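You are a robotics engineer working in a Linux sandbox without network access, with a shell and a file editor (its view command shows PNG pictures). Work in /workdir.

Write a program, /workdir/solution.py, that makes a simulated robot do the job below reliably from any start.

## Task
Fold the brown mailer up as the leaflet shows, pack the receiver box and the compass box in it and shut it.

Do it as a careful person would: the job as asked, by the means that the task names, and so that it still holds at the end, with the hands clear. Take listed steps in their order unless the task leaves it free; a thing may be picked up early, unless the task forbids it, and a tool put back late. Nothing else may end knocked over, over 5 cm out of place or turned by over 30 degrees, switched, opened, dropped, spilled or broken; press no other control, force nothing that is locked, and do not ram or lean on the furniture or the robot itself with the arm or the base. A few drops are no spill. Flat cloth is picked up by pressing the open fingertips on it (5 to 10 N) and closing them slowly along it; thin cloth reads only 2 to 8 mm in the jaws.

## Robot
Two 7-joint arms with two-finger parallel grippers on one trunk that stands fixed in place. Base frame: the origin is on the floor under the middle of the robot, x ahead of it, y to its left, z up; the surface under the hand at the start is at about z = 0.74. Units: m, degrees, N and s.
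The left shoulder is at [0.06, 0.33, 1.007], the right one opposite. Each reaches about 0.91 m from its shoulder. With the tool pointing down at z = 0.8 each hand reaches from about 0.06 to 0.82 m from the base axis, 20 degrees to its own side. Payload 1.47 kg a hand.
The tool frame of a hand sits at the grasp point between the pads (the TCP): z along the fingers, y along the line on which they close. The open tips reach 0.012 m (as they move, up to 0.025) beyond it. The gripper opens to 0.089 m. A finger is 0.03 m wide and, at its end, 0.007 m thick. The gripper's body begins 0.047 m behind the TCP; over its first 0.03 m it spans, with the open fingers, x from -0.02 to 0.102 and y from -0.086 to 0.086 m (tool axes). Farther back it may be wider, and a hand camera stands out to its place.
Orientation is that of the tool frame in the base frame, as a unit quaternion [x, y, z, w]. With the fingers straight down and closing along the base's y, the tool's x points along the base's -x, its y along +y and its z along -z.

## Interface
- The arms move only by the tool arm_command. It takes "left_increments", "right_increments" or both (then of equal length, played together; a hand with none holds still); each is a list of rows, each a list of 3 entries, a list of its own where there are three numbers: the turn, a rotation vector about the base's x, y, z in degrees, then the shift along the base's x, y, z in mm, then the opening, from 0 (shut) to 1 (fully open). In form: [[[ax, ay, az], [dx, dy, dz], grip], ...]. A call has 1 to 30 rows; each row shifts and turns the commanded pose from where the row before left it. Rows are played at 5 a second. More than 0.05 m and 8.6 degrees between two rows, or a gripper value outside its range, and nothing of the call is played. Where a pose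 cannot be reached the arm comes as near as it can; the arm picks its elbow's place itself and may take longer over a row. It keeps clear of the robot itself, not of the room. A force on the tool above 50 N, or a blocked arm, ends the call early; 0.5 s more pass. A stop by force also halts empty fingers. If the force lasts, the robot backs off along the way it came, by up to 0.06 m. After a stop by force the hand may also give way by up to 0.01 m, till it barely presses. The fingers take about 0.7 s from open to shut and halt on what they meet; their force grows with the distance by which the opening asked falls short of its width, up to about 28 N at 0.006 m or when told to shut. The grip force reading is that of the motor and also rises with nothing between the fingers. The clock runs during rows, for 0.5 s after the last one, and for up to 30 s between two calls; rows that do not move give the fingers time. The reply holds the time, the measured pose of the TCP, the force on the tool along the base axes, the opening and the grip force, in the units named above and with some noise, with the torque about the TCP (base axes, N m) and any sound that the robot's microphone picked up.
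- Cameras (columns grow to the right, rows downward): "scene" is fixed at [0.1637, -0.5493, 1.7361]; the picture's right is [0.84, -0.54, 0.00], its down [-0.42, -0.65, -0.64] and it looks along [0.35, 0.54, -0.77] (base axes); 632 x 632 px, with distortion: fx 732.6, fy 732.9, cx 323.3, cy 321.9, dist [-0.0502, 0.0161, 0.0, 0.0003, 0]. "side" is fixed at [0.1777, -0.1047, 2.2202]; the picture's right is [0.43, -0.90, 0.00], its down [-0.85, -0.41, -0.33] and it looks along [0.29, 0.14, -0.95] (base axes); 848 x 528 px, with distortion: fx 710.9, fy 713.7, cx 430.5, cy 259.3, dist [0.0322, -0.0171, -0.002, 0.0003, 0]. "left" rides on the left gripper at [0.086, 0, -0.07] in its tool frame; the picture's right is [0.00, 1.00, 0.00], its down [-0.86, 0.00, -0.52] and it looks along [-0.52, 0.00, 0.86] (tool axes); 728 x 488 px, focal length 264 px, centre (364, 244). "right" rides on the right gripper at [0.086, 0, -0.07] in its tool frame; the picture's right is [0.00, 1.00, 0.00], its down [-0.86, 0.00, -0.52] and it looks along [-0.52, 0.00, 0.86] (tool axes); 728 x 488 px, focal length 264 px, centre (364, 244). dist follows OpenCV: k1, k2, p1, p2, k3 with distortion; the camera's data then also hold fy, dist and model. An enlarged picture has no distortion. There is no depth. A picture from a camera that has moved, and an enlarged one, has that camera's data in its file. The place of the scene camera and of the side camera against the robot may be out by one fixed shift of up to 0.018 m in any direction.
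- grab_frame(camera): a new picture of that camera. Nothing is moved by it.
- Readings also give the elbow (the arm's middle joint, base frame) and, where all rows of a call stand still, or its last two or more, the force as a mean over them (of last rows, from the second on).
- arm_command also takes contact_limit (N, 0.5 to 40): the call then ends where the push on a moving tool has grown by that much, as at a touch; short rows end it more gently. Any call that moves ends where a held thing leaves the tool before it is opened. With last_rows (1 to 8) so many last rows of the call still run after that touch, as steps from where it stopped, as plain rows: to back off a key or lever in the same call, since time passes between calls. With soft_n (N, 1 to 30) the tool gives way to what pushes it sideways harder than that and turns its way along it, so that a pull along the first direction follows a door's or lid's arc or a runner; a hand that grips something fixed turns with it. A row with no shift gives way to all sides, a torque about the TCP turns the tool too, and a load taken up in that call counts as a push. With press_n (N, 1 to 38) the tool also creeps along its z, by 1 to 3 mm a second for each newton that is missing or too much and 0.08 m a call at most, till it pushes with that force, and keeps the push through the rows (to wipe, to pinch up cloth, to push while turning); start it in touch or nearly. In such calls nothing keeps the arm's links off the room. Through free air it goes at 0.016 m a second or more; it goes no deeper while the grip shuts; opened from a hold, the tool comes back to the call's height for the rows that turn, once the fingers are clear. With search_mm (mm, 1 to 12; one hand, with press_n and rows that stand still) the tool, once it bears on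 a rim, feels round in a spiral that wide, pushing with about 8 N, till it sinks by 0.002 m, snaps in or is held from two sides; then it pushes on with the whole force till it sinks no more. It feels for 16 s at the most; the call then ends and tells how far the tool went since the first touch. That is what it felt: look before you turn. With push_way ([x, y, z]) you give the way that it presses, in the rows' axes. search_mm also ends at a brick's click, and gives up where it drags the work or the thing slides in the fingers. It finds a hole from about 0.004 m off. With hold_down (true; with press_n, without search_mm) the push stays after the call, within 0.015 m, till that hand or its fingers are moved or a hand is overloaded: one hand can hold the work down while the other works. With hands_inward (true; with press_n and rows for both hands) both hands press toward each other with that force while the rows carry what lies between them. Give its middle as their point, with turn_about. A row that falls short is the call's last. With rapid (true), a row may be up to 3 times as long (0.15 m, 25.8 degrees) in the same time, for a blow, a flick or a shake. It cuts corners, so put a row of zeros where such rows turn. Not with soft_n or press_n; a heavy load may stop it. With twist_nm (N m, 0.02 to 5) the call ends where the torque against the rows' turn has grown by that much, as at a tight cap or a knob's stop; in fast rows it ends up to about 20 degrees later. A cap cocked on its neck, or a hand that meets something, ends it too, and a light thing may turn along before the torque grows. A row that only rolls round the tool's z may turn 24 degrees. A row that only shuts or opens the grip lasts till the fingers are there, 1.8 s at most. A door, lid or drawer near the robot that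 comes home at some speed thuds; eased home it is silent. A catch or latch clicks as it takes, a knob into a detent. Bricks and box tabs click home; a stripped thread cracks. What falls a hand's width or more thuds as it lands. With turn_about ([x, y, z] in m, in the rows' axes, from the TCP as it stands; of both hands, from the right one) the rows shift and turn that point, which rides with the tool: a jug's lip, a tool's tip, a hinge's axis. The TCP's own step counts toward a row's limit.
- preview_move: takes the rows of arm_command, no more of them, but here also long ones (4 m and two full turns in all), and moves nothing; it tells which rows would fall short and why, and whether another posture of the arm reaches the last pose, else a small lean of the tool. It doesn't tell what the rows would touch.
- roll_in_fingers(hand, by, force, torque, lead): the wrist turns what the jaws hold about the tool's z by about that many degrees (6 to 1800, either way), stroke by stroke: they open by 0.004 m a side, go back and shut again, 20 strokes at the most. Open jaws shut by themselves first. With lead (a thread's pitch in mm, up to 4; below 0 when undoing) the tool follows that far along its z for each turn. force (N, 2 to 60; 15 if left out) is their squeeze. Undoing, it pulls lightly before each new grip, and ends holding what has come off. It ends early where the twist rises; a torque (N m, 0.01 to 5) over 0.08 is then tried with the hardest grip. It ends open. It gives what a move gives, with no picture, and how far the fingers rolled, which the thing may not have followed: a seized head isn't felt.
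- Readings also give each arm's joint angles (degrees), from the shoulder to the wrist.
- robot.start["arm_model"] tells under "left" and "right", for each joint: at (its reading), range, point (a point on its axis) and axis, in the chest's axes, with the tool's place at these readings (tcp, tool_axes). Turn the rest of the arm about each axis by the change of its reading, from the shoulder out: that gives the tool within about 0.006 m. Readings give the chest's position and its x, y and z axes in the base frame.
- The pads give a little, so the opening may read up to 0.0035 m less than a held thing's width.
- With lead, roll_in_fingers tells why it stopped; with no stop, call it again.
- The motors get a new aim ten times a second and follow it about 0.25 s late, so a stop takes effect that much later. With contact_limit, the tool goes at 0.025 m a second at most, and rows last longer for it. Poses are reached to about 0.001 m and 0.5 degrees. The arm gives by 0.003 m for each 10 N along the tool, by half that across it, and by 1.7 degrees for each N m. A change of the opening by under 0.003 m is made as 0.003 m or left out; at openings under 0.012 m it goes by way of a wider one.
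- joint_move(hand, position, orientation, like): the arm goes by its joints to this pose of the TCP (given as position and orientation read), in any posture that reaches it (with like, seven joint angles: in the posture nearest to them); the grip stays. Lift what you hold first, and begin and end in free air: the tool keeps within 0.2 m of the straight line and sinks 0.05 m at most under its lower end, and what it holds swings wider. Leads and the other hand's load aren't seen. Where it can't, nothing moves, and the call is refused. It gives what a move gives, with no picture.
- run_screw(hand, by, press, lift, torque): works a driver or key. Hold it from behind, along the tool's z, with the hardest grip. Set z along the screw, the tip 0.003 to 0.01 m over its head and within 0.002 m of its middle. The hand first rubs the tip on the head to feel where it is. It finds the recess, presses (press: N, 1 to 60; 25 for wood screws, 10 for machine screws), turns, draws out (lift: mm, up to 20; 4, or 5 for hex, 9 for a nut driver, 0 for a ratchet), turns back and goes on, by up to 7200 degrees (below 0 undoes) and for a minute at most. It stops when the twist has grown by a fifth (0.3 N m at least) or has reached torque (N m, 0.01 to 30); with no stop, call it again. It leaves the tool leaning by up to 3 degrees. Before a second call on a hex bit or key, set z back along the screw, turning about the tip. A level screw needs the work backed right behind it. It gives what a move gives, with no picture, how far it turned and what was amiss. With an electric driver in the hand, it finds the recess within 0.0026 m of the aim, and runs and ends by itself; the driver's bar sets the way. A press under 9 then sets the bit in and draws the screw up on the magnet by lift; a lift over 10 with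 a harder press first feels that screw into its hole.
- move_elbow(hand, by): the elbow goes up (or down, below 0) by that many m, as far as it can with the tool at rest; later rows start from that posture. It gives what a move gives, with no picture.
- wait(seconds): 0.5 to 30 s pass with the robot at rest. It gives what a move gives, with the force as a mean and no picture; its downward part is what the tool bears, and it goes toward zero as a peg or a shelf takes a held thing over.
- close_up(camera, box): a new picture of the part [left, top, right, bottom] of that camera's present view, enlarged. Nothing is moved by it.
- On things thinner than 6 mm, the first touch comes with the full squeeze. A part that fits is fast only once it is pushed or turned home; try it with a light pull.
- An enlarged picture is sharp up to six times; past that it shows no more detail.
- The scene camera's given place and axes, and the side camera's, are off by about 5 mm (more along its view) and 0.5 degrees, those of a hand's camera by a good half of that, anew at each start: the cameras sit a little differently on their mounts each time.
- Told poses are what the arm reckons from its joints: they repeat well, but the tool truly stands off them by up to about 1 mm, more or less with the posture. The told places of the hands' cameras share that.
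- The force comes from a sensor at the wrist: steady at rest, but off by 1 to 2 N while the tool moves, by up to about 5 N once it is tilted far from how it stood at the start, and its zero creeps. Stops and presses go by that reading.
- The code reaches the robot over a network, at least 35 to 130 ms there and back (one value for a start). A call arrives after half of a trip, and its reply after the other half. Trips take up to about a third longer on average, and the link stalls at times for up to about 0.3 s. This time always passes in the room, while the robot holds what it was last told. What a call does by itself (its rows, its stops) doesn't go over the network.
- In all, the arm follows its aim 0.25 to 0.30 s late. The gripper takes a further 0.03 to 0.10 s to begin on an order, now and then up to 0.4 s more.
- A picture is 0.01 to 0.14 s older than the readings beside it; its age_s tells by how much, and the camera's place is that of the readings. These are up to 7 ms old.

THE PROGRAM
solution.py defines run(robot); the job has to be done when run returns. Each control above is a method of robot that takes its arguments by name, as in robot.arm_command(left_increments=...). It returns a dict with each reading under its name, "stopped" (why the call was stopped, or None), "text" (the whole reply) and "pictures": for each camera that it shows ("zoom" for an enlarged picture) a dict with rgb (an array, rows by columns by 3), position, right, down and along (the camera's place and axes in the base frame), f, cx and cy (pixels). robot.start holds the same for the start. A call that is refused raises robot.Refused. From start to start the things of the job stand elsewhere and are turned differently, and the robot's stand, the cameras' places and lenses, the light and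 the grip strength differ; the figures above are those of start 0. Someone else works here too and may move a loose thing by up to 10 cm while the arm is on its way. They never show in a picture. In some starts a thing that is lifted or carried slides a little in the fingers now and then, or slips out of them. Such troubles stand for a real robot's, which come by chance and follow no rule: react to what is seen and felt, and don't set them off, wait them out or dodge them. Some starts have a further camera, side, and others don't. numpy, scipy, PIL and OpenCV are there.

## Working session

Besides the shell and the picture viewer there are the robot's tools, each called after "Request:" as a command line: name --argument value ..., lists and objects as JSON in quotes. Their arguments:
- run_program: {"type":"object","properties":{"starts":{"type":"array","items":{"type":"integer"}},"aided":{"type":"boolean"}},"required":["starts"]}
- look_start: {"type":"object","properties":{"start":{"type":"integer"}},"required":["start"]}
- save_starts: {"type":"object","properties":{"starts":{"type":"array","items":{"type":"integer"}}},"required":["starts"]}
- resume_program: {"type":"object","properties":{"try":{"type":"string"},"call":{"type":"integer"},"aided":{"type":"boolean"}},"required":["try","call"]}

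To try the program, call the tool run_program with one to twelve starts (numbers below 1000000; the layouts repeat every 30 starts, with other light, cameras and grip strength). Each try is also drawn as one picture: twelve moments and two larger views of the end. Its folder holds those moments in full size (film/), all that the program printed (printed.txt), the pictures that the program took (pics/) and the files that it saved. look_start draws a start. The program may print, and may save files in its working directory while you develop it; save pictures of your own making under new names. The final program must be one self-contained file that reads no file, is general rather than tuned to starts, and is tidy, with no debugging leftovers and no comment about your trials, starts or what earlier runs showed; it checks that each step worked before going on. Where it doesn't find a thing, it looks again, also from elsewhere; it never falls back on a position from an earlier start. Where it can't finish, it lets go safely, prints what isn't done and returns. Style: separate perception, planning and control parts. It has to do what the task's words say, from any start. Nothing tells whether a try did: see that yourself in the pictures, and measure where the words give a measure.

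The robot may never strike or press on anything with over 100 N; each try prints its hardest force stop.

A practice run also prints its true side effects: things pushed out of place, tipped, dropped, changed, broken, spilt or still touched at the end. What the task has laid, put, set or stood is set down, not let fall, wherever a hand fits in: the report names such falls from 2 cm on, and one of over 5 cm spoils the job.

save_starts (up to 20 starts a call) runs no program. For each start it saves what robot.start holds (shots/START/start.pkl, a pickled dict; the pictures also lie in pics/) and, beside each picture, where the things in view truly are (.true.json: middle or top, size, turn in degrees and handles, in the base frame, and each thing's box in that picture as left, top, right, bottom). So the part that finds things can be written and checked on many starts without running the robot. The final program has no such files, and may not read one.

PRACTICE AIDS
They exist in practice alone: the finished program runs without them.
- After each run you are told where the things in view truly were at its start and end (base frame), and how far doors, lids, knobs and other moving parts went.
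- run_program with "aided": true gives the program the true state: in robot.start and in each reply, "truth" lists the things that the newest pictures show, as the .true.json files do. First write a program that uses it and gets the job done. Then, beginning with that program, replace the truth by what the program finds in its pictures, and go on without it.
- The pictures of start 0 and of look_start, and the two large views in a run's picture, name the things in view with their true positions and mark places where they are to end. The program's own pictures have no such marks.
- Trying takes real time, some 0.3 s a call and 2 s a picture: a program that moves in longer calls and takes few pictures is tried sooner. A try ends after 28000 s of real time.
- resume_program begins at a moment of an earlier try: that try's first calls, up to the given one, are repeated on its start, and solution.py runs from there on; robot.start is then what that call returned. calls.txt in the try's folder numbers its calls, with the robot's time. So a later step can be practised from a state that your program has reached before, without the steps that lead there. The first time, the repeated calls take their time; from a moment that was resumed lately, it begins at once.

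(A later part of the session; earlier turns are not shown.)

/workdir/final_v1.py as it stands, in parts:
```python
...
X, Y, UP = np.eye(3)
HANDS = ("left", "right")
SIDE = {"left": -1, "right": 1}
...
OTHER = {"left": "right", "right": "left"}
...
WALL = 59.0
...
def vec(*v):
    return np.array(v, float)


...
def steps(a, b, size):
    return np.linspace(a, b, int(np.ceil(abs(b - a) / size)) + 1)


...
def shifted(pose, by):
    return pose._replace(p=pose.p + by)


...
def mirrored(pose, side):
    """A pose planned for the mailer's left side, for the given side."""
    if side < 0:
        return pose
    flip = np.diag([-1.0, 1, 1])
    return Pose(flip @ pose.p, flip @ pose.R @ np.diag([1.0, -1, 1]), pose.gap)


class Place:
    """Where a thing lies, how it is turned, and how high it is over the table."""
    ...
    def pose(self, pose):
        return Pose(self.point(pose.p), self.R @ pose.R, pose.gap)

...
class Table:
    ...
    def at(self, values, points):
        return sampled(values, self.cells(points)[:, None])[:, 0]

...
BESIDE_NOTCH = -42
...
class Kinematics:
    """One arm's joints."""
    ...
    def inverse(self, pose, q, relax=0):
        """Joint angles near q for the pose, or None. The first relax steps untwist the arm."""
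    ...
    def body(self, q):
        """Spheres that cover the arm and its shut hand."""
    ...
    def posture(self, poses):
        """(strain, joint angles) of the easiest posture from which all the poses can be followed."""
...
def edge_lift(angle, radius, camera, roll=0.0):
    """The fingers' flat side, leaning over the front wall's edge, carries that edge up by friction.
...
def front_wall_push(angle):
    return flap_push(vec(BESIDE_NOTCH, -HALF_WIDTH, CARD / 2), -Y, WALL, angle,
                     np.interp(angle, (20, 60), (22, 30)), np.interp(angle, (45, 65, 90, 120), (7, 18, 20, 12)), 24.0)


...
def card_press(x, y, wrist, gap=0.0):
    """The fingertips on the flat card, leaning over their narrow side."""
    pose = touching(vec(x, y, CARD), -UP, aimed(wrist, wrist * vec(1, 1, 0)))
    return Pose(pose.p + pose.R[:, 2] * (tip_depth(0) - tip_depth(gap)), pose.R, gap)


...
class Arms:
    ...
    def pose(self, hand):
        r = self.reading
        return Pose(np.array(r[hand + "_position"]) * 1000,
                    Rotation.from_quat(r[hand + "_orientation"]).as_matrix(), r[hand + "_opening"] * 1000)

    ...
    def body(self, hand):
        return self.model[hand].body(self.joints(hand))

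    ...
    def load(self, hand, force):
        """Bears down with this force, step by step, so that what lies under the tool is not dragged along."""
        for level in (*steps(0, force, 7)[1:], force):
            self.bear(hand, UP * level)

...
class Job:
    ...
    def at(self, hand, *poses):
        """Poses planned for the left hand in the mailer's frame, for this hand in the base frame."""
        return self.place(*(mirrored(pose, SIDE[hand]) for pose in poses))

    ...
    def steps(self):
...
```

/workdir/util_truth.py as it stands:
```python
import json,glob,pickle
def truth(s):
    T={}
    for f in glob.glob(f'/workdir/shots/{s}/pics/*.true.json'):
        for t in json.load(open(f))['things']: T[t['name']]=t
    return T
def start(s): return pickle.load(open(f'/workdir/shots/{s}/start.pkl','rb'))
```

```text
truly, at the start (base frame, m): brown mailer middle [0.512, 0.037, 0.741], turned -112.0 degrees; receiver box middle [0.61, 0.419, 0.748], turned -161.0 degrees; brown mailer inside top [0.516, 0.036, 0.743], turned -112.0 degrees; compass box middle [0.61, -0.237, 0.748], turned 1.0 degrees; brown mailer right inner wall middle [0.442, -0.137, 0.741], turned to 0.0 degrees (shut 90.0, open 0.0); brown mailer right wall top middle [0.454, -0.107, 0.741], turned to 0.0 degrees (shut 90.0, open 0.0); brown mailer right outer wall middle [0.466, -0.077, 0.741], turned to -0.0 degrees (shut 90.0, open 0.0); brown mailer right back ear middle [0.548, -0.101, 0.741], turned to 0.0 degrees (shut 90.0, open 0.0); brown mailer right front ear middle [0.39, -0.037, 0.741], turned to -0.0 degrees (shut 90.0, open 0.0); brown mailer left front ear middle [0.476, 0.176, 0.741], turned to -0.0 degrees (shut 90.0, open 0.0); brown mailer right lid wing middle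 [0.632, -0.123, 0.741], turned to 0.0 degrees (shut 90.0, open 0.0); brown mailer front wall middle [0.432, 0.069, 0.741], turned to 0.0 degrees (shut 90.0, open 0.0); brown mailer left wall top middle [0.57, 0.182, 0.741], turned to 0.0 degrees (shut 90.0, open 0.0); brown mailer left outer wall middle [0.558, 0.152, 0.741], turned to -0.0 degrees (shut 90.0, open 0.0); brown mailer back wall middle [0.592, 0.005, 0.741], turned to -0.0 degrees (shut 90.0, open 0.0); brown mailer left inner wall middle [0.582, 0.212, 0.741], turned to 0.0 degrees (shut 90.0, open 0.0)
truly, at the end (base frame, m): brown mailer middle [0.505, -0.002, 0.741], turned -91.0 degrees; receiver box middle [0.498, 0.031, 0.751], turned -1.0 degrees; brown mailer inside top [0.509, -0.002, 0.743], turned -91.0 degrees; compass box middle [0.5, -0.035, 0.751], turned 179.0 degrees; brown mailer right wall top middle [0.504, -0.092, 0.801], turned to 89.4 degrees (shut 90.0, open 0.0); brown mailer left wall top middle [0.507, 0.088, 0.8], turned to 93.6 degrees (shut 90.0, open 0.0); brown mailer right front ear middle [0.472, -0.092, 0.77], turned to 89.5 degrees (shut 90.0, open 0.0); brown mailer right outer wall middle [0.504, -0.096, 0.771], turned to 89.5 degrees (shut 90.0, open 0.0); brown mailer left front ear middle [0.475, 0.089, 0.77], turned to 89.5 degrees (shut 90.0, open 0.0); brown mailer left outer wall middle [0.507, 0.091, 0.771], turned to 89.5 degrees (shut 90.0, open 0.0); brown mailer right inner wall middle [0.504, -0.089, 0.772], turned to 89.9 degrees (shut 90.0, open 0.0); brown mailer right lid wing middle [0.505, -0.085, 0.777], turned to 89.0 degrees (shut 90.0, open 0.0); brown mailer left inner wall middle [0.507, 0.084, 0.771], turned to 85.7 degrees (shut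 90.0, open 0.0); brown mailer left lid wing middle [0.508, 0.08, 0.777], turned to 88.9 degrees (shut 90.0, open 0.0); ball bearing middle [0.745, -0.455, 0.763], turned -90.0 degrees; brown mailer left back ear middle [0.538, 0.087, 0.769], turned to 89.5 degrees (shut 90.0, open 0.0)
truly, parts that move: brown mailer right inner wall turns from 90 (shut) to 0 (open) degrees: 0 at the start, 0 to 106 on the way, 89.9 at the end; brown mailer right wall top turns from 90 (shut) to 0 (open) degrees: 0 at the start, -0.7 to 99.1 on the way, 89.4 at the end; brown mailer right outer wall turns from 90 (shut) to 0 (open) degrees: -0 at the start, -0 to 90.4 on the way, 89.5 at the end; brown mailer right back ear turns from 90 (shut) to 0 (open) degrees: 0 at the start, -14 to 149.4 on the way, 89.5 at the end; brown mailer right front ear turns from 90 (shut) to 0 (open) degrees: -0 at the start, -12.2 to 152.4 on the way, 89.5 at the end; brown mailer left front ear turns from 90 (shut) to 0 (open) degrees: -0 at the start, -12.2 to 155.4 on the way, 89.5 at the end; brown mailer right lid wing turns from 90 (shut) to 0 (open) degrees: 0 at the start, 0 to 144.6 on the way, 89 at the end; brown mailer front wall turns from 90 (shut) to 0 (open) degrees: 0 at the start, 0 to 140.7 on the way, 89.7 at the end
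Trying to shut the lid: the lid stands at 54 degrees.
The mailer is folded, packed and shut.

start 52: the program ran to its end; ended at 1405 s after 596 calls; force stops 0; side effects: none; picture: runs/065_start52/film.png
truly, at the start (base frame, m): brown mailer middle [0.592, -0.025, 0.741], turned 18.0 degrees; receiver box middle [0.608, 0.302, 0.748], turned 55.0 degrees; brown mailer inside top [0.591, -0.021, 0.743], turned 18.0 degrees; compass box middle [0.549, -0.319, 0.748], turned 12.0 degrees; brown mailer left front ear middle [0.509, -0.14, 0.741], turned to -0.0 degrees (shut 90.0, open 0.0); brown mailer front wall middle [0.619, -0.106, 0.741], turned to 0.0 degrees (shut 90.0, open 0.0); brown mailer left outer wall middle [0.475, -0.062, 0.741], turned to -0.0 degrees (shut 90.0, open 0.0); brown mailer left wall top middle [0.444, -0.073, 0.741], turned to 0.0 degrees (shut 90.0, open 0.0); brown mailer left inner wall middle [0.414, -0.083, 0.741], turned to 0.0 degrees (shut 90.0, open 0.0); brown mailer left lid wing middle [0.441, 0.106, 0.741], turned to 0.0 degrees (shut 90.0, open 0.0); brown mailer left back ear middle [0.457, 0.021, 0.741], turned to 0.0 degrees (shut 90.0, open 0.0); brown mailer right front ear middle [0.728, -0.07, 0.741], turned to -0.0 degrees (shut 90.0, open 0.0); brown mailer tuck flap middle [0.515, 0.214, 0.741], turned to -0.0 degrees (shut 90.0, open 0.0); brown mailer lid middle [0.54, 0.138, 0.741], turned to -0.0 degrees (shut 90.0, open 0.0); brown mailer back wall middle [0.566, 0.057, 0.741], turned to -0.0 degrees (shut 90.0, open 0.0); brown mailer right outer wall middle [0.709, 0.013, 0.741], turned to -0.0 degrees (shut 90.0, open 0.0)
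truly, at the end (base frame, m): brown mailer middle [0.509, 0.017, 0.741], turned -90.0 degrees; receiver box middle [0.51, 0.047, 0.751], turned 0.0 degrees; brown mailer inside top [0.513, 0.017, 0.743], turned -90.0 degrees; compass box middle [0.509, -0.015, 0.751], turned 180.0 degrees; brown mailer left wall top middle [0.509, 0.107, 0.801], turned to 89.7 degrees (shut 90.0, open 0.0); brown mailer left front ear middle [0.477, 0.107, 0.77], turned to 89.5 degrees (shut 90.0, open 0.0); brown mailer left outer wall middle [0.509, 0.11, 0.771], turned to 89.5 degrees (shut 90.0, open 0.0); brown mailer left inner wall middle [0.509, 0.103, 0.772], turned to 89.6 degrees (shut 90.0, open 0.0); brown mailer left lid wing middle [0.509, 0.099, 0.777], turned to 89.0 degrees (shut 90.0, open 0.0); brown mailer right wall top middle [0.509, -0.074, 0.801], turned to 87.7 degrees (shut 90.0, open 0.0); brown mailer left back ear middle [0.54, 0.107, 0.769], turned to 89.5 degrees (shut 90.0, open 0.0); brown mailer right front ear middle [0.477, -0.073, 0.77], turned to 89.5 degrees (shut 90.0, open 0.0); brown mailer right outer wall middle [0.509, -0.077, 0.771], turned to 89.5 degrees (shut 90.0, open 0.0); brown mailer right inner wall middle [0.509, -0.07, 0.772], turned to 91.6 degrees (shut 90.0, open 0.0); brown mailer right lid wing middle [0.509, -0.066, 0.777], turned to 89.0 degrees (shut 90.0, open 0.0); brown mailer right back ear middle [0.54, -0.073, 0.769], turned to 89.5 degrees (shut 90.0, open 0.0)
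truly, parts that move: brown mailer left front ear turns from 90 (shut) to 0 (open) degrees: -0 at the start, -12.2 to 154.3 on the way, 89.5 at the end; brown mailer front wall turns from 90 (shut) to 0 (open) degrees: 0 at the start, 0 to 140.7 on the way, 89.2 at the end; brown mailer left outer wall turns from 90 (shut) to 0 (open) degrees: -0 at the start, -0 to 93.9 on the way, 89.5 at the end; brown mailer left wall top turns from 90 (shut) to 0 (open) degrees: 0 at the start, 0 to 99.2 on the way, 89.7 at the end; brown mailer left inner wall turns from 90 (shut) to 0 (open) degrees: 0 at the start, 0 to 104 on the way, 89.6 at the end; brown mailer left lid wing turns from 90 (shut) to 0 (open) degrees: 0 at the start, -21.5 to 146.9 on the way, 89 at the end; brown mailer left back ear turns from 90 (shut) to 0 (open) degrees: 0 at the start, -13.8 to 151.1 on the way, 89.5 at the end; brown mailer right front ear turns from 90 (shut) to 0 (open) degrees: -0 at the start, -12.2 to 151.2 on the way, 89.5 at the end
The mailer is folded, packed and shut.

start 53: the program ran to its end; ended at 1381 s after 599 calls; force stops 0; side effects: none; picture: runs/065_start53/film.png
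truly, at the start (base frame, m): brown mailer middle [0.581, -0.112, 0.741], turned -16.0 degrees; receiver box middle [0.606, 0.23, 0.748], turned -83.0 degrees; brown mailer inside top [0.582, -0.108, 0.743], turned -16.0 degrees; compass box middle [0.655, -0.371, 0.748], turned -64.0 degrees; brown mailer left lid wing middle [0.527, 0.081, 0.741], turned to 0.0 degrees (shut 90.0, open 0.0); brown mailer left front ear middle [0.448, -0.163, 0.741], turned to -0.0 degrees (shut 90.0, open 0.0); brown mailer left back ear middle [0.493, 0.0, 0.741], turned to 0.0 degrees (shut 90.0, open 0.0); brown mailer front wall middle [0.558, -0.195, 0.741], turned to 0.0 degrees (shut 90.0, open 0.0); brown mailer left wall top middle [0.431, -0.07, 0.741], turned to -0.0 degrees (shut 90.0, open 0.0); brown mailer left outer wall middle [0.463, -0.079, 0.741], turned to -0.0 degrees (shut 90.0, open 0.0); brown mailer left inner wall middle [0.4, -0.061, 0.741], turned to -0.0 degrees (shut 90.0, open 0.0); brown mailer tuck flap middle [0.649, 0.13, 0.741], turned to -0.0 degrees (shut 90.0, open 0.0); brown mailer lid middle [0.627, 0.052, 0.741], turned to -0.0 degrees (shut 90.0, open 0.0); brown mailer back wall middle [0.604, -0.029, 0.741], turned to -0.0 degrees (shut 90.0, open 0.0); brown mailer right front ear middle [0.669, -0.224, 0.741], turned to -0.0 degrees (shut 90.0, open 0.0)
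truly, at the end (base frame, m): brown mailer middle [0.525, -0.01, 0.741], turned -89.0 degrees; receiver box middle [0.524, 0.024, 0.751], turned -179.0 degrees; brown mailer inside top [0.529, -0.01, 0.743], turned -89.0 degrees; compass box middle [0.524, -0.043, 0.751], turned 0.0 degrees; brown mailer right wall top middle [0.527, -0.1, 0.801], turned to 87.9 degrees (shut 90.0, open 0.0); brown mailer right front ear middle [0.495, -0.101, 0.77], turned to 89.5 degrees (shut 90.0, open 0.0); brown mailer right outer wall middle [0.527, -0.103, 0.771], turned to 89.5 degrees (shut 90.0, open 0.0); brown mailer left wall top middle [0.523, 0.08, 0.801], turned to 88.5 degrees (shut 90.0, open 0.0); brown mailer right inner wall middle [0.527, -0.096, 0.772], turned to 91.4 degrees (shut 90.0, open 0.0); brown mailer right lid wing middle [0.527, -0.092, 0.777], turned to 89.0 degrees (shut 90.0, open 0.0); brown mailer left front ear middle [0.492, 0.08, 0.77], turned to 89.5 degrees (shut 90.0, open 0.0); brown mailer right back ear middle [0.558, -0.099, 0.769], turned to 89.5 degrees (shut 90.0, open 0.0); brown mailer left outer wall middle [0.523, 0.084, 0.771], turned to 89.5 degrees (shut 90.0, open 0.0); brown mailer left inner wall middle [0.524, 0.076, 0.772], turned to 90.8 degrees (shut 90.0, open 0.0); brown mailer left lid wing middle [0.524, 0.072, 0.777], turned to 89.0 degrees (shut 90.0, open 0.0); brown mailer left back ear middle [0.554, 0.081, 0.769], turned to 89.5 degrees (shut 90.0, open 0.0)
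truly, parts that move: brown mailer left lid wing turns from 90 (shut) to 0 (open) degrees: 0 at the start, -22.6 to 143.9 on the way, 89 at the end; brown mailer left front ear turns from 90 (shut) to 0 (open) degrees: -0 at the start, -11.5 to 152.5 on the way, 89.5 at the end; brown mailer left back ear turns from 90 (shut) to 0 (open) degrees: 0 at the start, -13.2 to 148.6 on the way, 89.5 at the end; brown mailer front wall turns from 90 (shut) to 0 (open) degrees: 0 at the start, 0 to 140.4 on the way, 89.2 at the end; brown mailer left wall top turns from 90 (shut) to 0 (open) degrees: -0 at the start, -0 to 99.1 on the way, 88.5 at the end; brown mailer left outer wall turns from 90 (shut) to 0 (open) degrees: -0 at the start, -0 to 93.8 on the way, 89.5 at the end; brown mailer left inner wall turns from 90 (shut) to 0 (open) degrees: -0 at the start, -0 to 108.9 on the way, 90.8 at the end; brown mailer tuck flap turns from 90 (shut) to 0 (open) degrees: -0 at the start, -0.6 to 112.7 on the way, 88.4 at the end
The mailer is folded, packed and shut.

start 55: the program ran to its end; ended at 1395 s after 595 calls; force stops 0; side effects: none; picture: runs/065_start55/film.png
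truly, at the start (base frame, m): brown mailer middle [0.517, -0.04, 0.741], turned 27.0 degrees; receiver box middle [0.511, 0.303, 0.748], turned -8.0 degrees; brown mailer inside top [0.516, -0.036, 0.743], turned 27.0 degrees; compass box middle [0.513, -0.332, 0.748], turned 53.0 degrees; brown mailer left front ear middle [0.453, -0.167, 0.741], turned to -0.0 degrees (shut 90.0, open 0.0); brown mailer front wall middle [0.556, -0.116, 0.741], turned to 0.0 degrees (shut 90.0, open 0.0); brown mailer tuck flap middle [0.404, 0.184, 0.741], turned to -0.0 degrees (shut 90.0, open 0.0); brown mailer left outer wall middle [0.408, -0.096, 0.741], turned to -0.0 degrees (shut 90.0, open 0.0); brown mailer lid middle [0.44, 0.112, 0.741], turned to -0.0 degrees (shut 90.0, open 0.0); brown mailer left wall top middle [0.378, -0.111, 0.741], turned to -0.0 degrees (shut 90.0, open 0.0); brown mailer right front ear middle [0.658, -0.064, 0.741], turned to -0.0 degrees (shut 90.0, open 0.0); brown mailer right lid wing middle [0.532, 0.16, 0.741], turned to 0.0 degrees (shut 90.0, open 0.0); brown mailer left inner wall middle [0.35, -0.125, 0.741], turned to 0.0 degrees (shut 90.0, open 0.0); brown mailer left lid wing middle [0.348, 0.066, 0.741], turned to 0.0 degrees (shut 90.0, open 0.0); brown mailer back wall middle [0.478, 0.037, 0.741], turned to -0.0 degrees (shut 90.0, open 0.0); brown mailer right back ear middle [0.582, 0.087, 0.741], turned to 0.0 degrees (shut 90.0, open 0.0)
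truly, at the end (base frame, m): brown mailer middle [0.51, 0.023, 0.741], turned -91.0 degrees; receiver box middle [0.509, 0.057, 0.751], turned 178.0 degrees; brown mailer inside top [0.514, 0.023, 0.743], turned -91.0 degrees; compass box middle [0.508, -0.009, 0.751], turned 178.0 degrees; brown mailer left wall top middle [0.512, 0.113, 0.801], turned to 87.0 degrees (shut 90.0, open 0.0); brown mailer left front ear middle [0.48, 0.114, 0.77], turned to 89.5 degrees (shut 90.0, open 0.0); brown mailer left outer wall middle [0.512, 0.117, 0.771], turned to 89.5 degrees (shut 90.0, open 0.0); ball bearing middle [0.695, -0.505, 0.763], turned -90.0 degrees; brown mailer left inner wall middle [0.512, 0.11, 0.772], turned to 92.3 degrees (shut 90.0, open 0.0); brown mailer left lid wing middle [0.512, 0.106, 0.777], turned to 89.0 degrees (shut 90.0, open 0.0); brown mailer left back ear middle [0.543, 0.113, 0.769], turned to 89.5 degrees (shut 90.0, open 0.0); brown mailer right wall top middle [0.508, -0.067, 0.801], turned to 89.6 degrees (shut 90.0, open 0.0); brown mailer right front ear middle [0.476, -0.066, 0.77], turned to 89.5 degrees (shut 90.0, open 0.0); brown mailer right outer wall middle [0.507, -0.07, 0.771], turned to 89.5 degrees (shut 90.0, open 0.0); brown mailer right inner wall middle [0.508, -0.063, 0.772], turned to 89.7 degrees (shut 90.0, open 0.0); brown mailer right lid wing middle [0.508, -0.059, 0.777], turned to 89.0 degrees (shut 90.0, open 0.0)
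truly, parts that move: brown mailer left front ear turns from 90 (shut) to 0 (open) degrees: -0 at the start, -10 to 150.3 on the way, 89.5 at the end; brown mailer front wall turns from 90 (shut) to 0 (open) degrees: 0 at the start, 0 to 139.6 on the way, 89.2 at the end; brown mailer tuck flap turns from 90 (shut) to 0 (open) degrees: -0 at the start, -0.6 to 115.2 on the way, 88.4 at the end; brown mailer left outer wall turns from 90 (shut) to 0 (open) degrees: -0 at the start, -0 to 93.9 on the way, 89.5 at the end; brown mailer lid turns from 90 (shut) to 0 (open) degrees: -0 at the start, -1.5 to 91.1 on the way, 91.1 at the end; brown mailer left wall top turns from 90 (shut) to 0 (open) degrees: -0 at the start, -0 to 99.2 on the way, 87 at the end; brown mailer right front ear turns from 90 (shut) to 0 (open) degrees: -0 at the start, -10 to 152.4 on the way, 89.5 at the end; brown mailer right lid wing turns from 90 (shut) to 0 (open) degrees: 0 at the start, 0 to 147.2 on the way, 89 at the end
The mailer is folded, packed and shut.

start 56: the program ran to its end; ended at 1552 s after 682 calls; force stops 0; side effects: none; picture: runs/065_start56/film.png
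truly, at the start (base frame, m): brown mailer middle [0.522, 0.103, 0.741], turned -87.0 degrees; receiver box middle [0.565, 0.381, 0.748], turned -115.0 degrees; brown mailer inside top [0.526, 0.103, 0.743], turned -87.0 degrees; compass box middle [0.6, -0.261, 0.748], turned -117.0 degrees; brown mailer left front ear middle [0.433, 0.214, 0.741], turned to -0.0 degrees (shut 90.0, open 0.0); brown mailer right inner wall middle [0.531, -0.085, 0.741], turned to 0.0 degrees (shut 90.0, open 0.0); brown mailer left wall top middle [0.515, 0.259, 0.741], turned to 0.0 degrees (shut 90.0, open 0.0); brown mailer left outer wall middle [0.517, 0.226, 0.741], turned to -0.0 degrees (shut 90.0, open 0.0); brown mailer left inner wall middle [0.514, 0.291, 0.741], turned to 0.0 degrees (shut 90.0, open 0.0); brown mailer right wall top middle [0.53, -0.053, 0.741], turned to 0.0 degrees (shut 90.0, open 0.0); brown mailer front wall middle [0.437, 0.099, 0.741], turned to 0.0 degrees (shut 90.0, open 0.0); brown mailer right back ear middle [0.612, -0.008, 0.741], turned to 0.0 degrees (shut 90.0, open 0.0); brown mailer right outer wall middle [0.528, -0.02, 0.741], turned to -0.0 degrees (shut 90.0, open 0.0); brown mailer left back ear middle [0.602, 0.222, 0.741], turned to 0.0 degrees (shut 90.0, open 0.0); brown mailer right lid wing middle [0.698, 0.007, 0.741], turned to 0.0 degrees (shut 90.0, open 0.0); ball bearing middle [0.745, -0.455, 0.763], turned -90.0 degrees
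truly, at the end (base frame, m): brown mailer middle [0.51, 0.0, 0.741], turned -90.0 degrees; receiver box middle [0.51, 0.035, 0.751], turned 180.0 degrees; brown mailer inside top [0.514, 0.0, 0.743], turned -90.0 degrees; compass box middle [0.509, -0.031, 0.751], turned -1.0 degrees; brown mailer right wall top middle [0.509, -0.09, 0.801], turned to 89.1 degrees (shut 90.0, open 0.0); brown mailer left wall top middle [0.51, 0.09, 0.801], turned to 87.7 degrees (shut 90.0, open 0.0); brown mailer left front ear middle [0.478, 0.09, 0.77], turned to 89.5 degrees (shut 90.0, open 0.0); brown mailer right front ear middle [0.477, -0.09, 0.77], turned to 89.5 degrees (shut 90.0, open 0.0); brown mailer right outer wall middle [0.509, -0.094, 0.771], turned to 89.5 degrees (shut 90.0, open 0.0); brown mailer left outer wall middle [0.51, 0.093, 0.771], turned to 89.5 degrees (shut 90.0, open 0.0); brown mailer right inner wall middle [0.509, -0.087, 0.772], turned to 90.2 degrees (shut 90.0, open 0.0); brown mailer left inner wall middle [0.51, 0.086, 0.772], turned to 91.6 degrees (shut 90.0, open 0.0); brown mailer right lid wing middle [0.51, -0.083, 0.777], turned to 89.2 degrees (shut 90.0, open 0.0); brown mailer left lid wing middle [0.511, 0.082, 0.777], turned to 89.0 degrees (shut 90.0, open 0.0); brown mailer right back ear middle [0.54, -0.091, 0.769], turned to 89.5 degrees (shut 90.0, open 0.0); brown mailer left back ear middle [0.541, 0.09, 0.769], turned to 89.5 degrees (shut 90.0, open 0.0)
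truly, parts that move: brown mailer left front ear turns from 90 (shut) to 0 (open) degrees: -0 at the start, -16.3 to 151.3 on the way, 89.5 at the end; brown mailer right inner wall turns from 90 (shut) to 0 (open) degrees: 0 at the start, 0 to 107.1 on the way, 90.2 at the end; brown mailer left wall top turns from 90 (shut) to 0 (open) degrees: 0 at the start, 0 to 99.1 on the way, 87.7 at the end; brown mailer left outer wall turns from 90 (shut) to 0 (open) degrees: -0 at the start, -0 to 93.9 on the way, 89.5 at the end; brown mailer left inner wall turns from 90 (shut) to 0 (open) degrees: 0 at the start, 0 to 107.3 on the way, 91.6 at the end; brown mailer right wall top turns from 90 (shut) to 0 (open) degrees: 0 at the start, -0.7 to 99.3 on the way, 89.1 at the end; brown mailer front wall turns from 90 (shut) to 0 (open) degrees: 0 at the start, 0 to 142.2 on the way, 89.2 at the end; brown mailer right back ear turns from 90 (shut) to 0 (open) degrees: 0 at the start, -13 to 151.2 on the way, 89.5 at the end
Trying to raise the back wall: the back stands at 0 degrees.
The mailer is folded, packed and shut.

start 57: the program ran to its end; ended at 1454 s after 615 calls; force stops 0; side effects: none; picture: runs/065_start57/film.png
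truly, at the start (base frame, m): brown mailer middle [0.614, 0.005, 0.741], turned -11.0 degrees; receiver box middle [0.657, 0.327, 0.748], turned 69.0 degrees; brown mailer inside top [0.614, 0.009, 0.743], turned -11.0 degrees; compass box middle [0.593, -0.186, 0.748], turned 122.0 degrees; brown mailer left front ear middle [0.484, -0.055, 0.741], turned to -0.0 degrees (shut 90.0, open 0.0); brown mailer front wall middle [0.597, -0.079, 0.741], turned to 0.0 degrees (shut 90.0, open 0.0); brown mailer left wall top middle [0.461, 0.036, 0.741], turned to -0.0 degrees (shut 90.0, open 0.0); brown mailer left outer wall middle [0.493, 0.03, 0.741], turned to -0.0 degrees (shut 90.0, open 0.0); brown mailer left inner wall middle [0.429, 0.043, 0.741], turned to -0.0 degrees (shut 90.0, open 0.0); brown mailer right front ear middle [0.709, -0.1, 0.741], turned to -0.0 degrees (shut 90.0, open 0.0); brown mailer left back ear middle [0.518, 0.111, 0.741], turned to 0.0 degrees (shut 90.0, open 0.0); brown mailer back wall middle [0.631, 0.09, 0.741], turned to -0.0 degrees (shut 90.0, open 0.0); brown mailer right outer wall middle [0.734, -0.019, 0.741], turned to -0.0 degrees (shut 90.0, open 0.0)
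truly, at the end (base frame, m): brown mailer middle [0.531, -0.001, 0.741], turned -88.0 degrees; receiver box middle [0.528, 0.035, 0.751], turned 3.0 degrees; brown mailer inside top [0.535, -0.001, 0.743], turned -88.0 degrees; compass box middle [0.532, -0.031, 0.751], turned -177.0 degrees; brown mailer right wall top middle [0.534, -0.091, 0.801], turned to 88.3 degrees (shut 90.0, open 0.0); brown mailer left wall top middle [0.527, 0.089, 0.801], turned to 86.6 degrees (shut 90.0, open 0.0); brown mailer right front ear middle [0.502, -0.092, 0.77], turned to 89.5 degrees (shut 90.0, open 0.0); brown mailer left front ear middle [0.495, 0.088, 0.77], turned to 89.5 degrees (shut 90.0, open 0.0); brown mailer right outer wall middle [0.534, -0.094, 0.771], turned to 89.5 degrees (shut 90.0, open 0.0); brown mailer left outer wall middle [0.527, 0.092, 0.771], turned to 89.5 degrees (shut 90.0, open 0.0); brown mailer right inner wall middle [0.534, -0.087, 0.772], turned to 91.0 degrees (shut 90.0, open 0.0); brown mailer left inner wall middle [0.527, 0.085, 0.772], turned to 92.7 degrees (shut 90.0, open 0.0); brown mailer right lid wing middle [0.534, -0.083, 0.777], turned to 89.0 degrees (shut 90.0, open 0.0); brown mailer left lid wing middle [0.528, 0.081, 0.777], turned to 89.0 degrees (shut 90.0, open 0.0); brown mailer left back ear middle [0.558, 0.09, 0.769], turned to 89.5 degrees (shut 90.0, open 0.0); brown mailer right back ear middle [0.565, -0.09, 0.769], turned to 89.5 degrees (shut 90.0, open 0.0)
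truly, parts that move: brown mailer left front ear turns from 90 (shut) to 0 (open) degrees: -0 at the start, -16.4 to 153.4 on the way, 89.5 at the end; brown mailer front wall turns from 90 (shut) to 0 (open) degrees: 0 at the start, 0 to 142.2 on the way, 89.2 at the end; brown mailer left wall top turns from 90 (shut) to 0 (open) degrees: -0 at the start, -0 to 98.5 on the way, 86.6 at the end; brown mailer left outer wall turns from 90 (shut) to 0 (open) degrees: -0 at the start, -0 to 93.8 on the way, 89.5 at the end; brown mailer left inner wall turns from 90 (shut) to 0 (open) degrees: -0 at the start, -0 to 108.3 on the way, 92.7 at the end; brown mailer right front ear turns from 90 (shut) to 0 (open) degrees: -0 at the start, -16.4 to 149.9 on the way, 89.5 at the end; brown mailer left back ear turns from 90 (shut) to 0 (open) degrees: 0 at the start, -13.9 to 150.2 on the way, 89.5 at the end; brown mailer back wall turns from 90 (shut) to 0 (open) degrees: -0 at the start, -0 to 142.7 on the way, 91.2 at the end
The mailer is folded, packed and shut.

start 59: the program ran to its end; ended at 1364 s after 593 calls; force stops 0; side effects: none; picture: runs/065_start59/film.png
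truly, at the start (base frame, m): brown mailer middle [0.52, -0.09, 0.741], turned -15.0 degrees; receiver box middle [0.498, 0.261, 0.748], turned -165.0 degrees; brown mailer inside top [0.521, -0.086, 0.743], turned -15.0 degrees; compass box middle [0.533, -0.368, 0.748], turned -151.0 degrees; brown mailer tuck flap middle [0.587, 0.152, 0.741], turned to -0.0 degrees (shut 90.0, open 0.0); brown mailer lid middle [0.565, 0.074, 0.741], turned to -0.0 degrees (shut 90.0, open 0.0); brown mailer left lid wing middle [0.466, 0.103, 0.741], turned to 0.0 degrees (shut 90.0, open 0.0); brown mailer right lid wing middle [0.666, 0.048, 0.741], turned to 0.0 degrees (shut 90.0, open 0.0); brown mailer back wall middle [0.543, -0.007, 0.741], turned to -0.0 degrees (shut 90.0, open 0.0); brown mailer left back ear middle [0.432, 0.022, 0.741], turned to 0.0 degrees (shut 90.0, open 0.0); mailer leaflet middle [0.836, 0.04, 0.873], turned -86.0 degrees; brown mailer left front ear middle [0.387, -0.141, 0.741], turned to -0.0 degrees (shut 90.0, open 0.0); brown mailer right back ear middle [0.653, -0.039, 0.741], turned to 0.0 degrees (shut 90.0, open 0.0); brown mailer front wall middle [0.498, -0.173, 0.741], turned to 0.0 degrees (shut 90.0, open 0.0); brown mailer left outer wall middle [0.402, -0.057, 0.741], turned to -0.0 degrees (shut 90.0, open 0.0); brown mailer left wall top middle [0.37, -0.049, 0.741], turned to -0.0 degrees (shut 90.0, open 0.0)
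truly, at the end (base frame, m): brown mailer middle [0.508, 0.002, 0.741], turned -90.0 degrees; receiver box middle [0.508, 0.032, 0.751], turned 1.0 degrees; brown mailer inside top [0.512, 0.002, 0.743], turned -90.0 degrees; compass box middle [0.507, -0.029, 0.751], turned 0.0 degrees; brown mailer left wall top middle [0.507, 0.092, 0.801], turned to 88.4 degrees (shut 90.0, open 0.0); brown mailer right wall top middle [0.509, -0.088, 0.801], turned to 90.2 degrees (shut 90.0, open 0.0); brown mailer left front ear middle [0.475, 0.092, 0.77], turned to 89.5 degrees (shut 90.0, open 0.0); brown mailer left outer wall middle [0.507, 0.095, 0.771], turned to 89.5 degrees (shut 90.0, open 0.0); brown mailer right front ear middle [0.477, -0.089, 0.77], turned to 89.5 degrees (shut 90.0, open 0.0); brown mailer right outer wall middle [0.509, -0.092, 0.771], turned to 89.5 degrees (shut 90.0, open 0.0); ball bearing middle [0.695, -0.555, 0.763], turned -90.0 degrees; brown mailer left inner wall middle [0.507, 0.088, 0.772], turned to 90.9 degrees (shut 90.0, open 0.0); brown mailer left lid wing middle [0.508, 0.084, 0.777], turned to 89.0 degrees (shut 90.0, open 0.0); brown mailer right inner wall middle [0.509, -0.085, 0.771], turned to 89.1 degrees (shut 90.0, open 0.0); brown mailer right lid wing middle [0.509, -0.08, 0.777], turned to 89.5 degrees (shut 90.0, open 0.0); brown mailer left back ear middle [0.538, 0.092, 0.769], turned to 89.5 degrees (shut 90.0, open 0.0)
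truly, parts that move: brown mailer tuck flap turns from 90 (shut) to 0 (open) degrees: -0 at the start, -0.5 to 114.1 on the way, 88.4 at the end; brown mailer lid turns from 90 (shut) to 0 (open) degrees: -0 at the start, -2.8 to 91.1 on the way, 91.1 at the end; brown mailer left lid wing turns from 90 (shut) to 0 (open) degrees: 0 at the start, -23.4 to 145.3 on the way, 89 at the end; brown mailer right lid wing turns from 90 (shut) to 0 (open) degrees: 0 at the start, 0 to 150.3 on the way, 89.5 at the end; brown mailer back wall turns from 90 (shut) to 0 (open) degrees: -0 at the start, -0 to 143.8 on the way, 91.2 at the end; brown mailer left back ear turns from 90 (shut) to 0 (open) degrees: 0 at the start, -17.4 to 151.5 on the way, 89.5 at the end; brown mailer left front ear turns from 90 (shut) to 0 (open) degrees: -0 at the start, -19.5 to 151.7 on the way, 89.5 at the end; brown mailer right back ear turns from 90 (shut) to 0 (open) degrees: 0 at the start, -17.4 to 153.5 on the way, 89.5 at the end
The mailer is folded, packed and shut.
```

```bash
cd /workdir; ls runs/065_start45 runs/065_start45/film; sed -n 30,85p runs/065_start45/calls.txt | cut -c1-220
```

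```text
runs/065_start45:
calls.txt
film
film.png
pics
printed.txt
solution.py

runs/065_start45/film:
00_0s.png
01_32s.png
02_60s.png
03_86s.png
04_112s.png
05_143s.png
06_173s.png
07_220s.png
08_277s.png
09_350s.png
10_437s.png
11_515s.png
30 67.3 s arm_command
31 68.9 s arm_command
32 69.8 s arm_command
33 70.8 s arm_command
34 71.8 s arm_command
35 72.9 s arm_command
36 74.8 s arm_command
37 76.2 s arm_command
38 78.0 s arm_command
39 79.9 s arm_command
40 81.7 s joint_move
41 82.8 s wait
42 82.8 s grab_frame
43 86.3 s joint_move
44 88.7 s joint_move
45 89.7 s wait
46 89.8 s grab_frame
47 93.2 s joint_move
48 97.9 s arm_command
49 99.1 s arm_command
50 100.3 s arm_command
51 101.8 s arm_command
52 103.2 s arm_command
53 104.6 s arm_command
54 106.3 s arm_command
55 107.7 s arm_command
56 109.0 s arm_command
57 112.3 s joint_move
58 113.4 s wait
59 113.5 s grab_frame
60 117.7 s arm_command
61 120.0 s joint_move
62 122.4 s arm_command
63 128.2 s arm_command
64 133.9 s arm_command
65 135.2 s arm_command
66 136.4 s arm_command
67 137.2 s arm_command
68 139.5 s joint_move
69 142.5 s joint_move
70 146.6 s joint_move
71 147.6 s wait
72 147.7 s grab_frame
73 150.3 s joint_move
74 151.4 s wait
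75 151.5 s grab_frame
76 155.5 s joint_move
77 156.6 s wait
78 156.7 s grab_frame
79 160.0 s joint_move
80 163.2 s joint_move
81 164.3 s wait
82 164.3 s grab_frame
83 168.1 s joint_move
84 172.7 s arm_command
85 173.9 s arm_command
```

View /workdir/runs/065_start45/film.png

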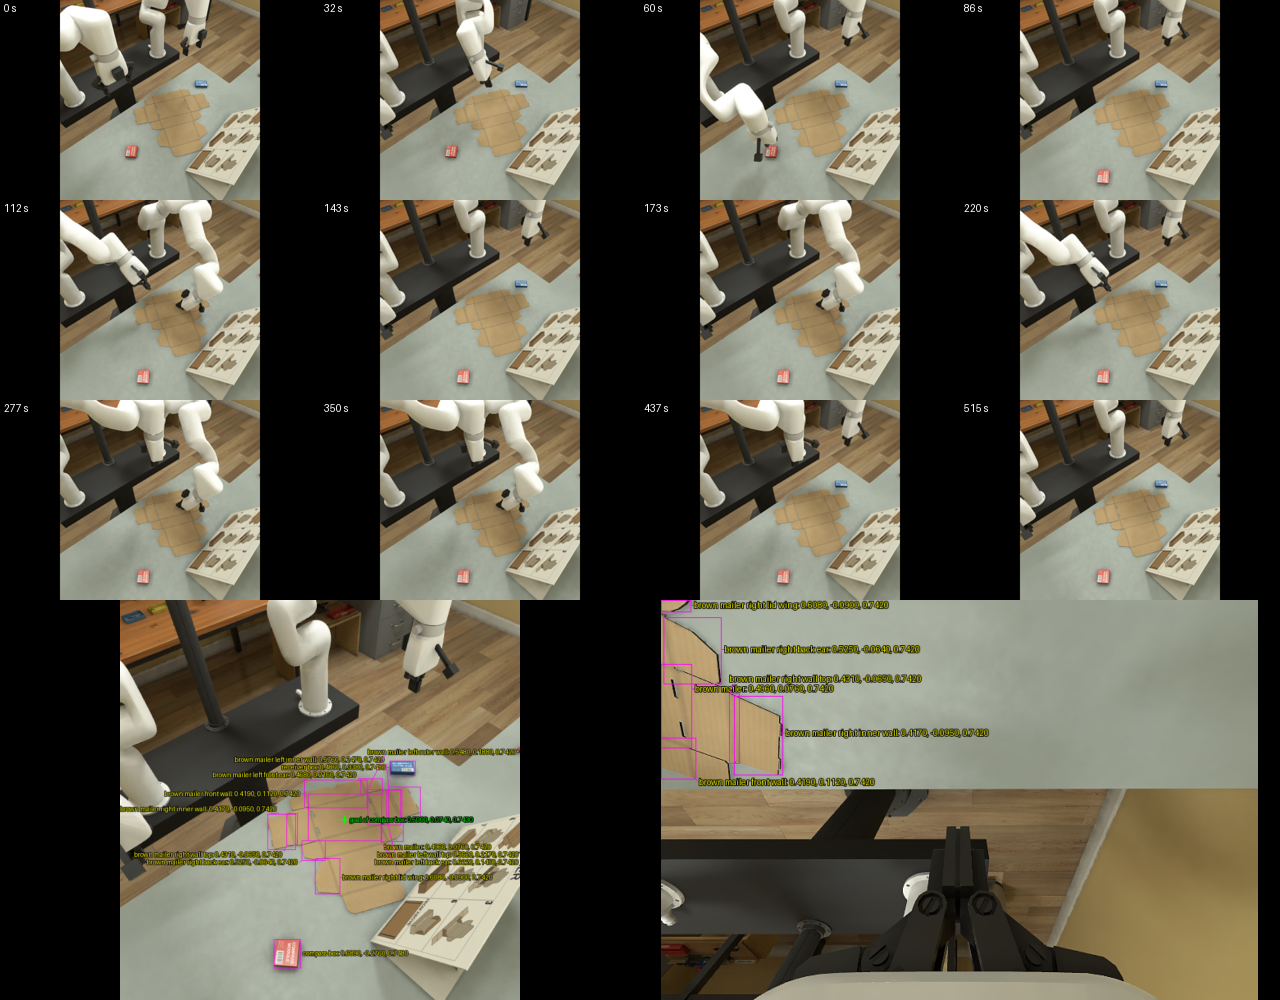

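```bash
cd /workdir; cat dev/base.py | head -40; cat > dev/roles.py <<'E'
import sys,pickle,json,glob
exec(open('/workdir/final_v1.py').read())
np.set_printoptions(precision=0,suppress=True,linewidth=200)
for k in range(30):
    st=pickle.load(open(f'/workdir/shots/{k}/start.pkl','rb'))
    m=None
    for f in glob.glob(f'/workdir/shots/{k}/pics/*.true.json'):
        d=json.load(open(f)); d=d if isinstance(d,list) else d.get('things',d)
        for t in d:
            if t['name']=='brown mailer': m=t
    P=Place(m['centre'][0]*1000,m['centre'][1]*1000,m['yaw'])
    model={h:Kinematics(st,h) for h in HANDS}
    o=f"{k:2d} {P.x:.0f} {P.y:4.0f} {P.yaw:4.0f}"
    for holder in HANDS:
        hand=OTHER[holder]; at=lambda *ps:[P.pose(mirrored(p,SIDE[holder])) for p in ps]
        press=at(card_press(BESIDE_NOTCH,10,vec(-0.55,0.4,1)))[0]
        s,q=model[holder].posture([shifted(press,UP*100),press]); 
        if q is None: o+=f" | {holder} none"; continue
        q=model[holder].inverse(press,q); B=model[holder].body(q)
        def room(poses,h):
            s,q=model[hand].posture([shifted(poses[0],UP*h),*poses[::3],poses[-1]])
            if q is None: return s,np.nan
            r=[]
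            for p in [shifted(poses[0],UP*h),*poses]:
                q=model[hand].inverse(p,q); A=model[hand].body(q); r.append((cdist(A[:,:3],B[:,:3])-A[:,3:]-B[:,3]).min())
            return s,min(r)
        o+=f" | {holder} s{s:4.0f}"
        for cam in (X,-X):
            o+=" prise s%4.0f r%4.0f"%room(at(shifted(edge_lift(0,WALL+8,cam),UP*10),edge_lift(20,WALL,cam),edge_lift(52,WALL,cam)),100)
        o+=" push s%4.0f r%4.0f"%room(at(shifted(front_wall_push(15),-Y*15),*(front_wall_push(a) for a in steps(15,145,13))),70)
    print(o,flush=True)
E
python3 dev/roles.py
```

```text
import sys; sys.path[:0]=['/workdir','/workdir/dev']
import glob
for f in ['a_geometry']+[g.split('/')[-1][:-3] for g in sorted(glob.glob('/workdir/src/b_*.py'))]+['c_plan']: exec(open(f'/workdir/src/{f}.py').read())
from util_truth import start, truth
np.set_printoptions(precision=1,suppress=True,linewidth=200)
def tplace(s,n='brown mailer'):
    t=truth(s)[n]; return Place(t['centre'][0]*1000,t['centre'][1]*1000,t['yaw'])
 0 606    6   33 | left s  50 prise s   4 r  45 prise s 132 r  45 push s  27 r  16 | right none
 1 615   79   36 | left s  53 prise s   4 r  45 prise s inf r nan push s  39 r  16 | right none
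 2 466   52  -82 | left s  25 prise s  30 r  45 prise s  12 r  45 push s  44 r  16 | right s  24 prise s  31 r  45 prise s  11 r  45 push s  42 r  16
 3 595   70    0 | left s  53 prise s  10 r  45 prise s  34 r  45 push s  39 r  16 | right none
 4 495   70    0 | left s  72 prise s  12 r  45 prise s  31 r  45 push s  43 r  16 | right none
 5 442   70  -89 | left s  23 prise s  33 r  40 prise s  11 r  40 push s  41 r  16 | right s  27 prise s  30 r  45 prise s  13 r  45 push s  40 r  16
 6 591    5  -18 | left s  57 prise s  12 r  45 prise s  30 r  45 push s  44 r  16 | right none
 7 607   14   37 | left s  48 prise s   5 r  45 prise s 116 r  45 push s  26 r  16 | right none
 8 611   83    1 | left s  58 prise s  10 r  45 prise s  35 r  45 push s  39 r  16 | right none
 9 562  -48   21 | left s  55 prise s   5 r  45 prise s 101 r  14 push s  31 r  16 | right none
10 451   -1 -102 | left s  22 prise s  36 r  33 prise s  10 r  33 push s  37 r  16 | right s  28 prise s  27 r  45 prise s  13 r  45 push s  43 r  16
11 607    4 -120 | left none | right s  33 prise s  21 r  45 prise s  19 r  45 push s  83 r  16
12 577 -115   31 | left s  44 prise s   6 r  45 prise s 106 r  45 push s  25 r  16 | right none
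13 511   91  -18 | left s  43 prise s  15 r  45 prise s  27 r  45 push s  48 r  16 | right none
14 543  124  -56 | left s  30 prise s  24 r  45 prise s  17 r  45 push s  53 r  16 | right none
15 496   76 -115 | left s  15 prise s  95 r -25 prise s   7 r -25 push s  34 r  -3 | right s  36 prise s  21 r  45 prise s  17 r  45 push s 102 r  16
16 535 -164  -19 | left s  51 prise s  12 r  45 prise s  32 r  45 push s  39 r  16 | right s  48 prise s inf r nan prise s inf r nan push s inf r nan
17 591  -26  -13 | left s  70 prise s  11 r  45 prise s  32 r  45 push s  43 r  16 | right none
18 550  -76   -9 | left s  59 prise s  10 r  45 prise s  32 r  45 push s  41 r  16 | right none
19 545  120    0 | left s  52 prise s  12 r  45 prise s  33 r  45 push s  41 r  16 | right none
20 528  -28   13 | left s  60 prise s   7 r  45 prise s  91 r -28 push s  35 r  16 | right none
21 512   37 -112 | left s  18 prise s  68 r  -5 prise s   8 r  -5 push s  35 r  16 | right s  33 prise s  23 r  45 prise s  16 r  45 push s  48 r  16
22 592  -25   18 | left s  62 prise s   5 r  45 prise s 132 r  45 push s  32 r  16 | right none
23 581 -112  -16 | left s  54 prise s  11 r  45 prise s  32 r  45 push s  41 r  16 | right none
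24 497 -132   29 | left s  43 prise s   6 r  45 prise s  93 r  33 push s  26 r  16 | right s  12 prise s inf r nan prise s inf r nan push s inf r nan
25 517  -40   27 | left s  48 prise s   4 r  45 prise s  80 r   4 push s  30 r  16 | right none
26 522  103  -87 | left s  22 prise s  32 r  36 prise s  12 r  36 push s  41 r  16 | right s  26 prise s  27 r  45 prise s  13 r  45 push s  44 r  16
27 614    5  -11 | left s  66 prise s  12 r  45 prise s  33 r  45 push s  42 r  16 | right none
28 548  -45 -112 | left s  46 prise s  35 r  19 prise s  10 r  19 push s  34 r  16 | right s  30 prise s  25 r  45 prise s  16 r  45 push s  56 r  16
29 520  -90  -15 | left s  71 prise s  12 r  45 prise s  31 r  45 push s  40 r  16 | right none
```

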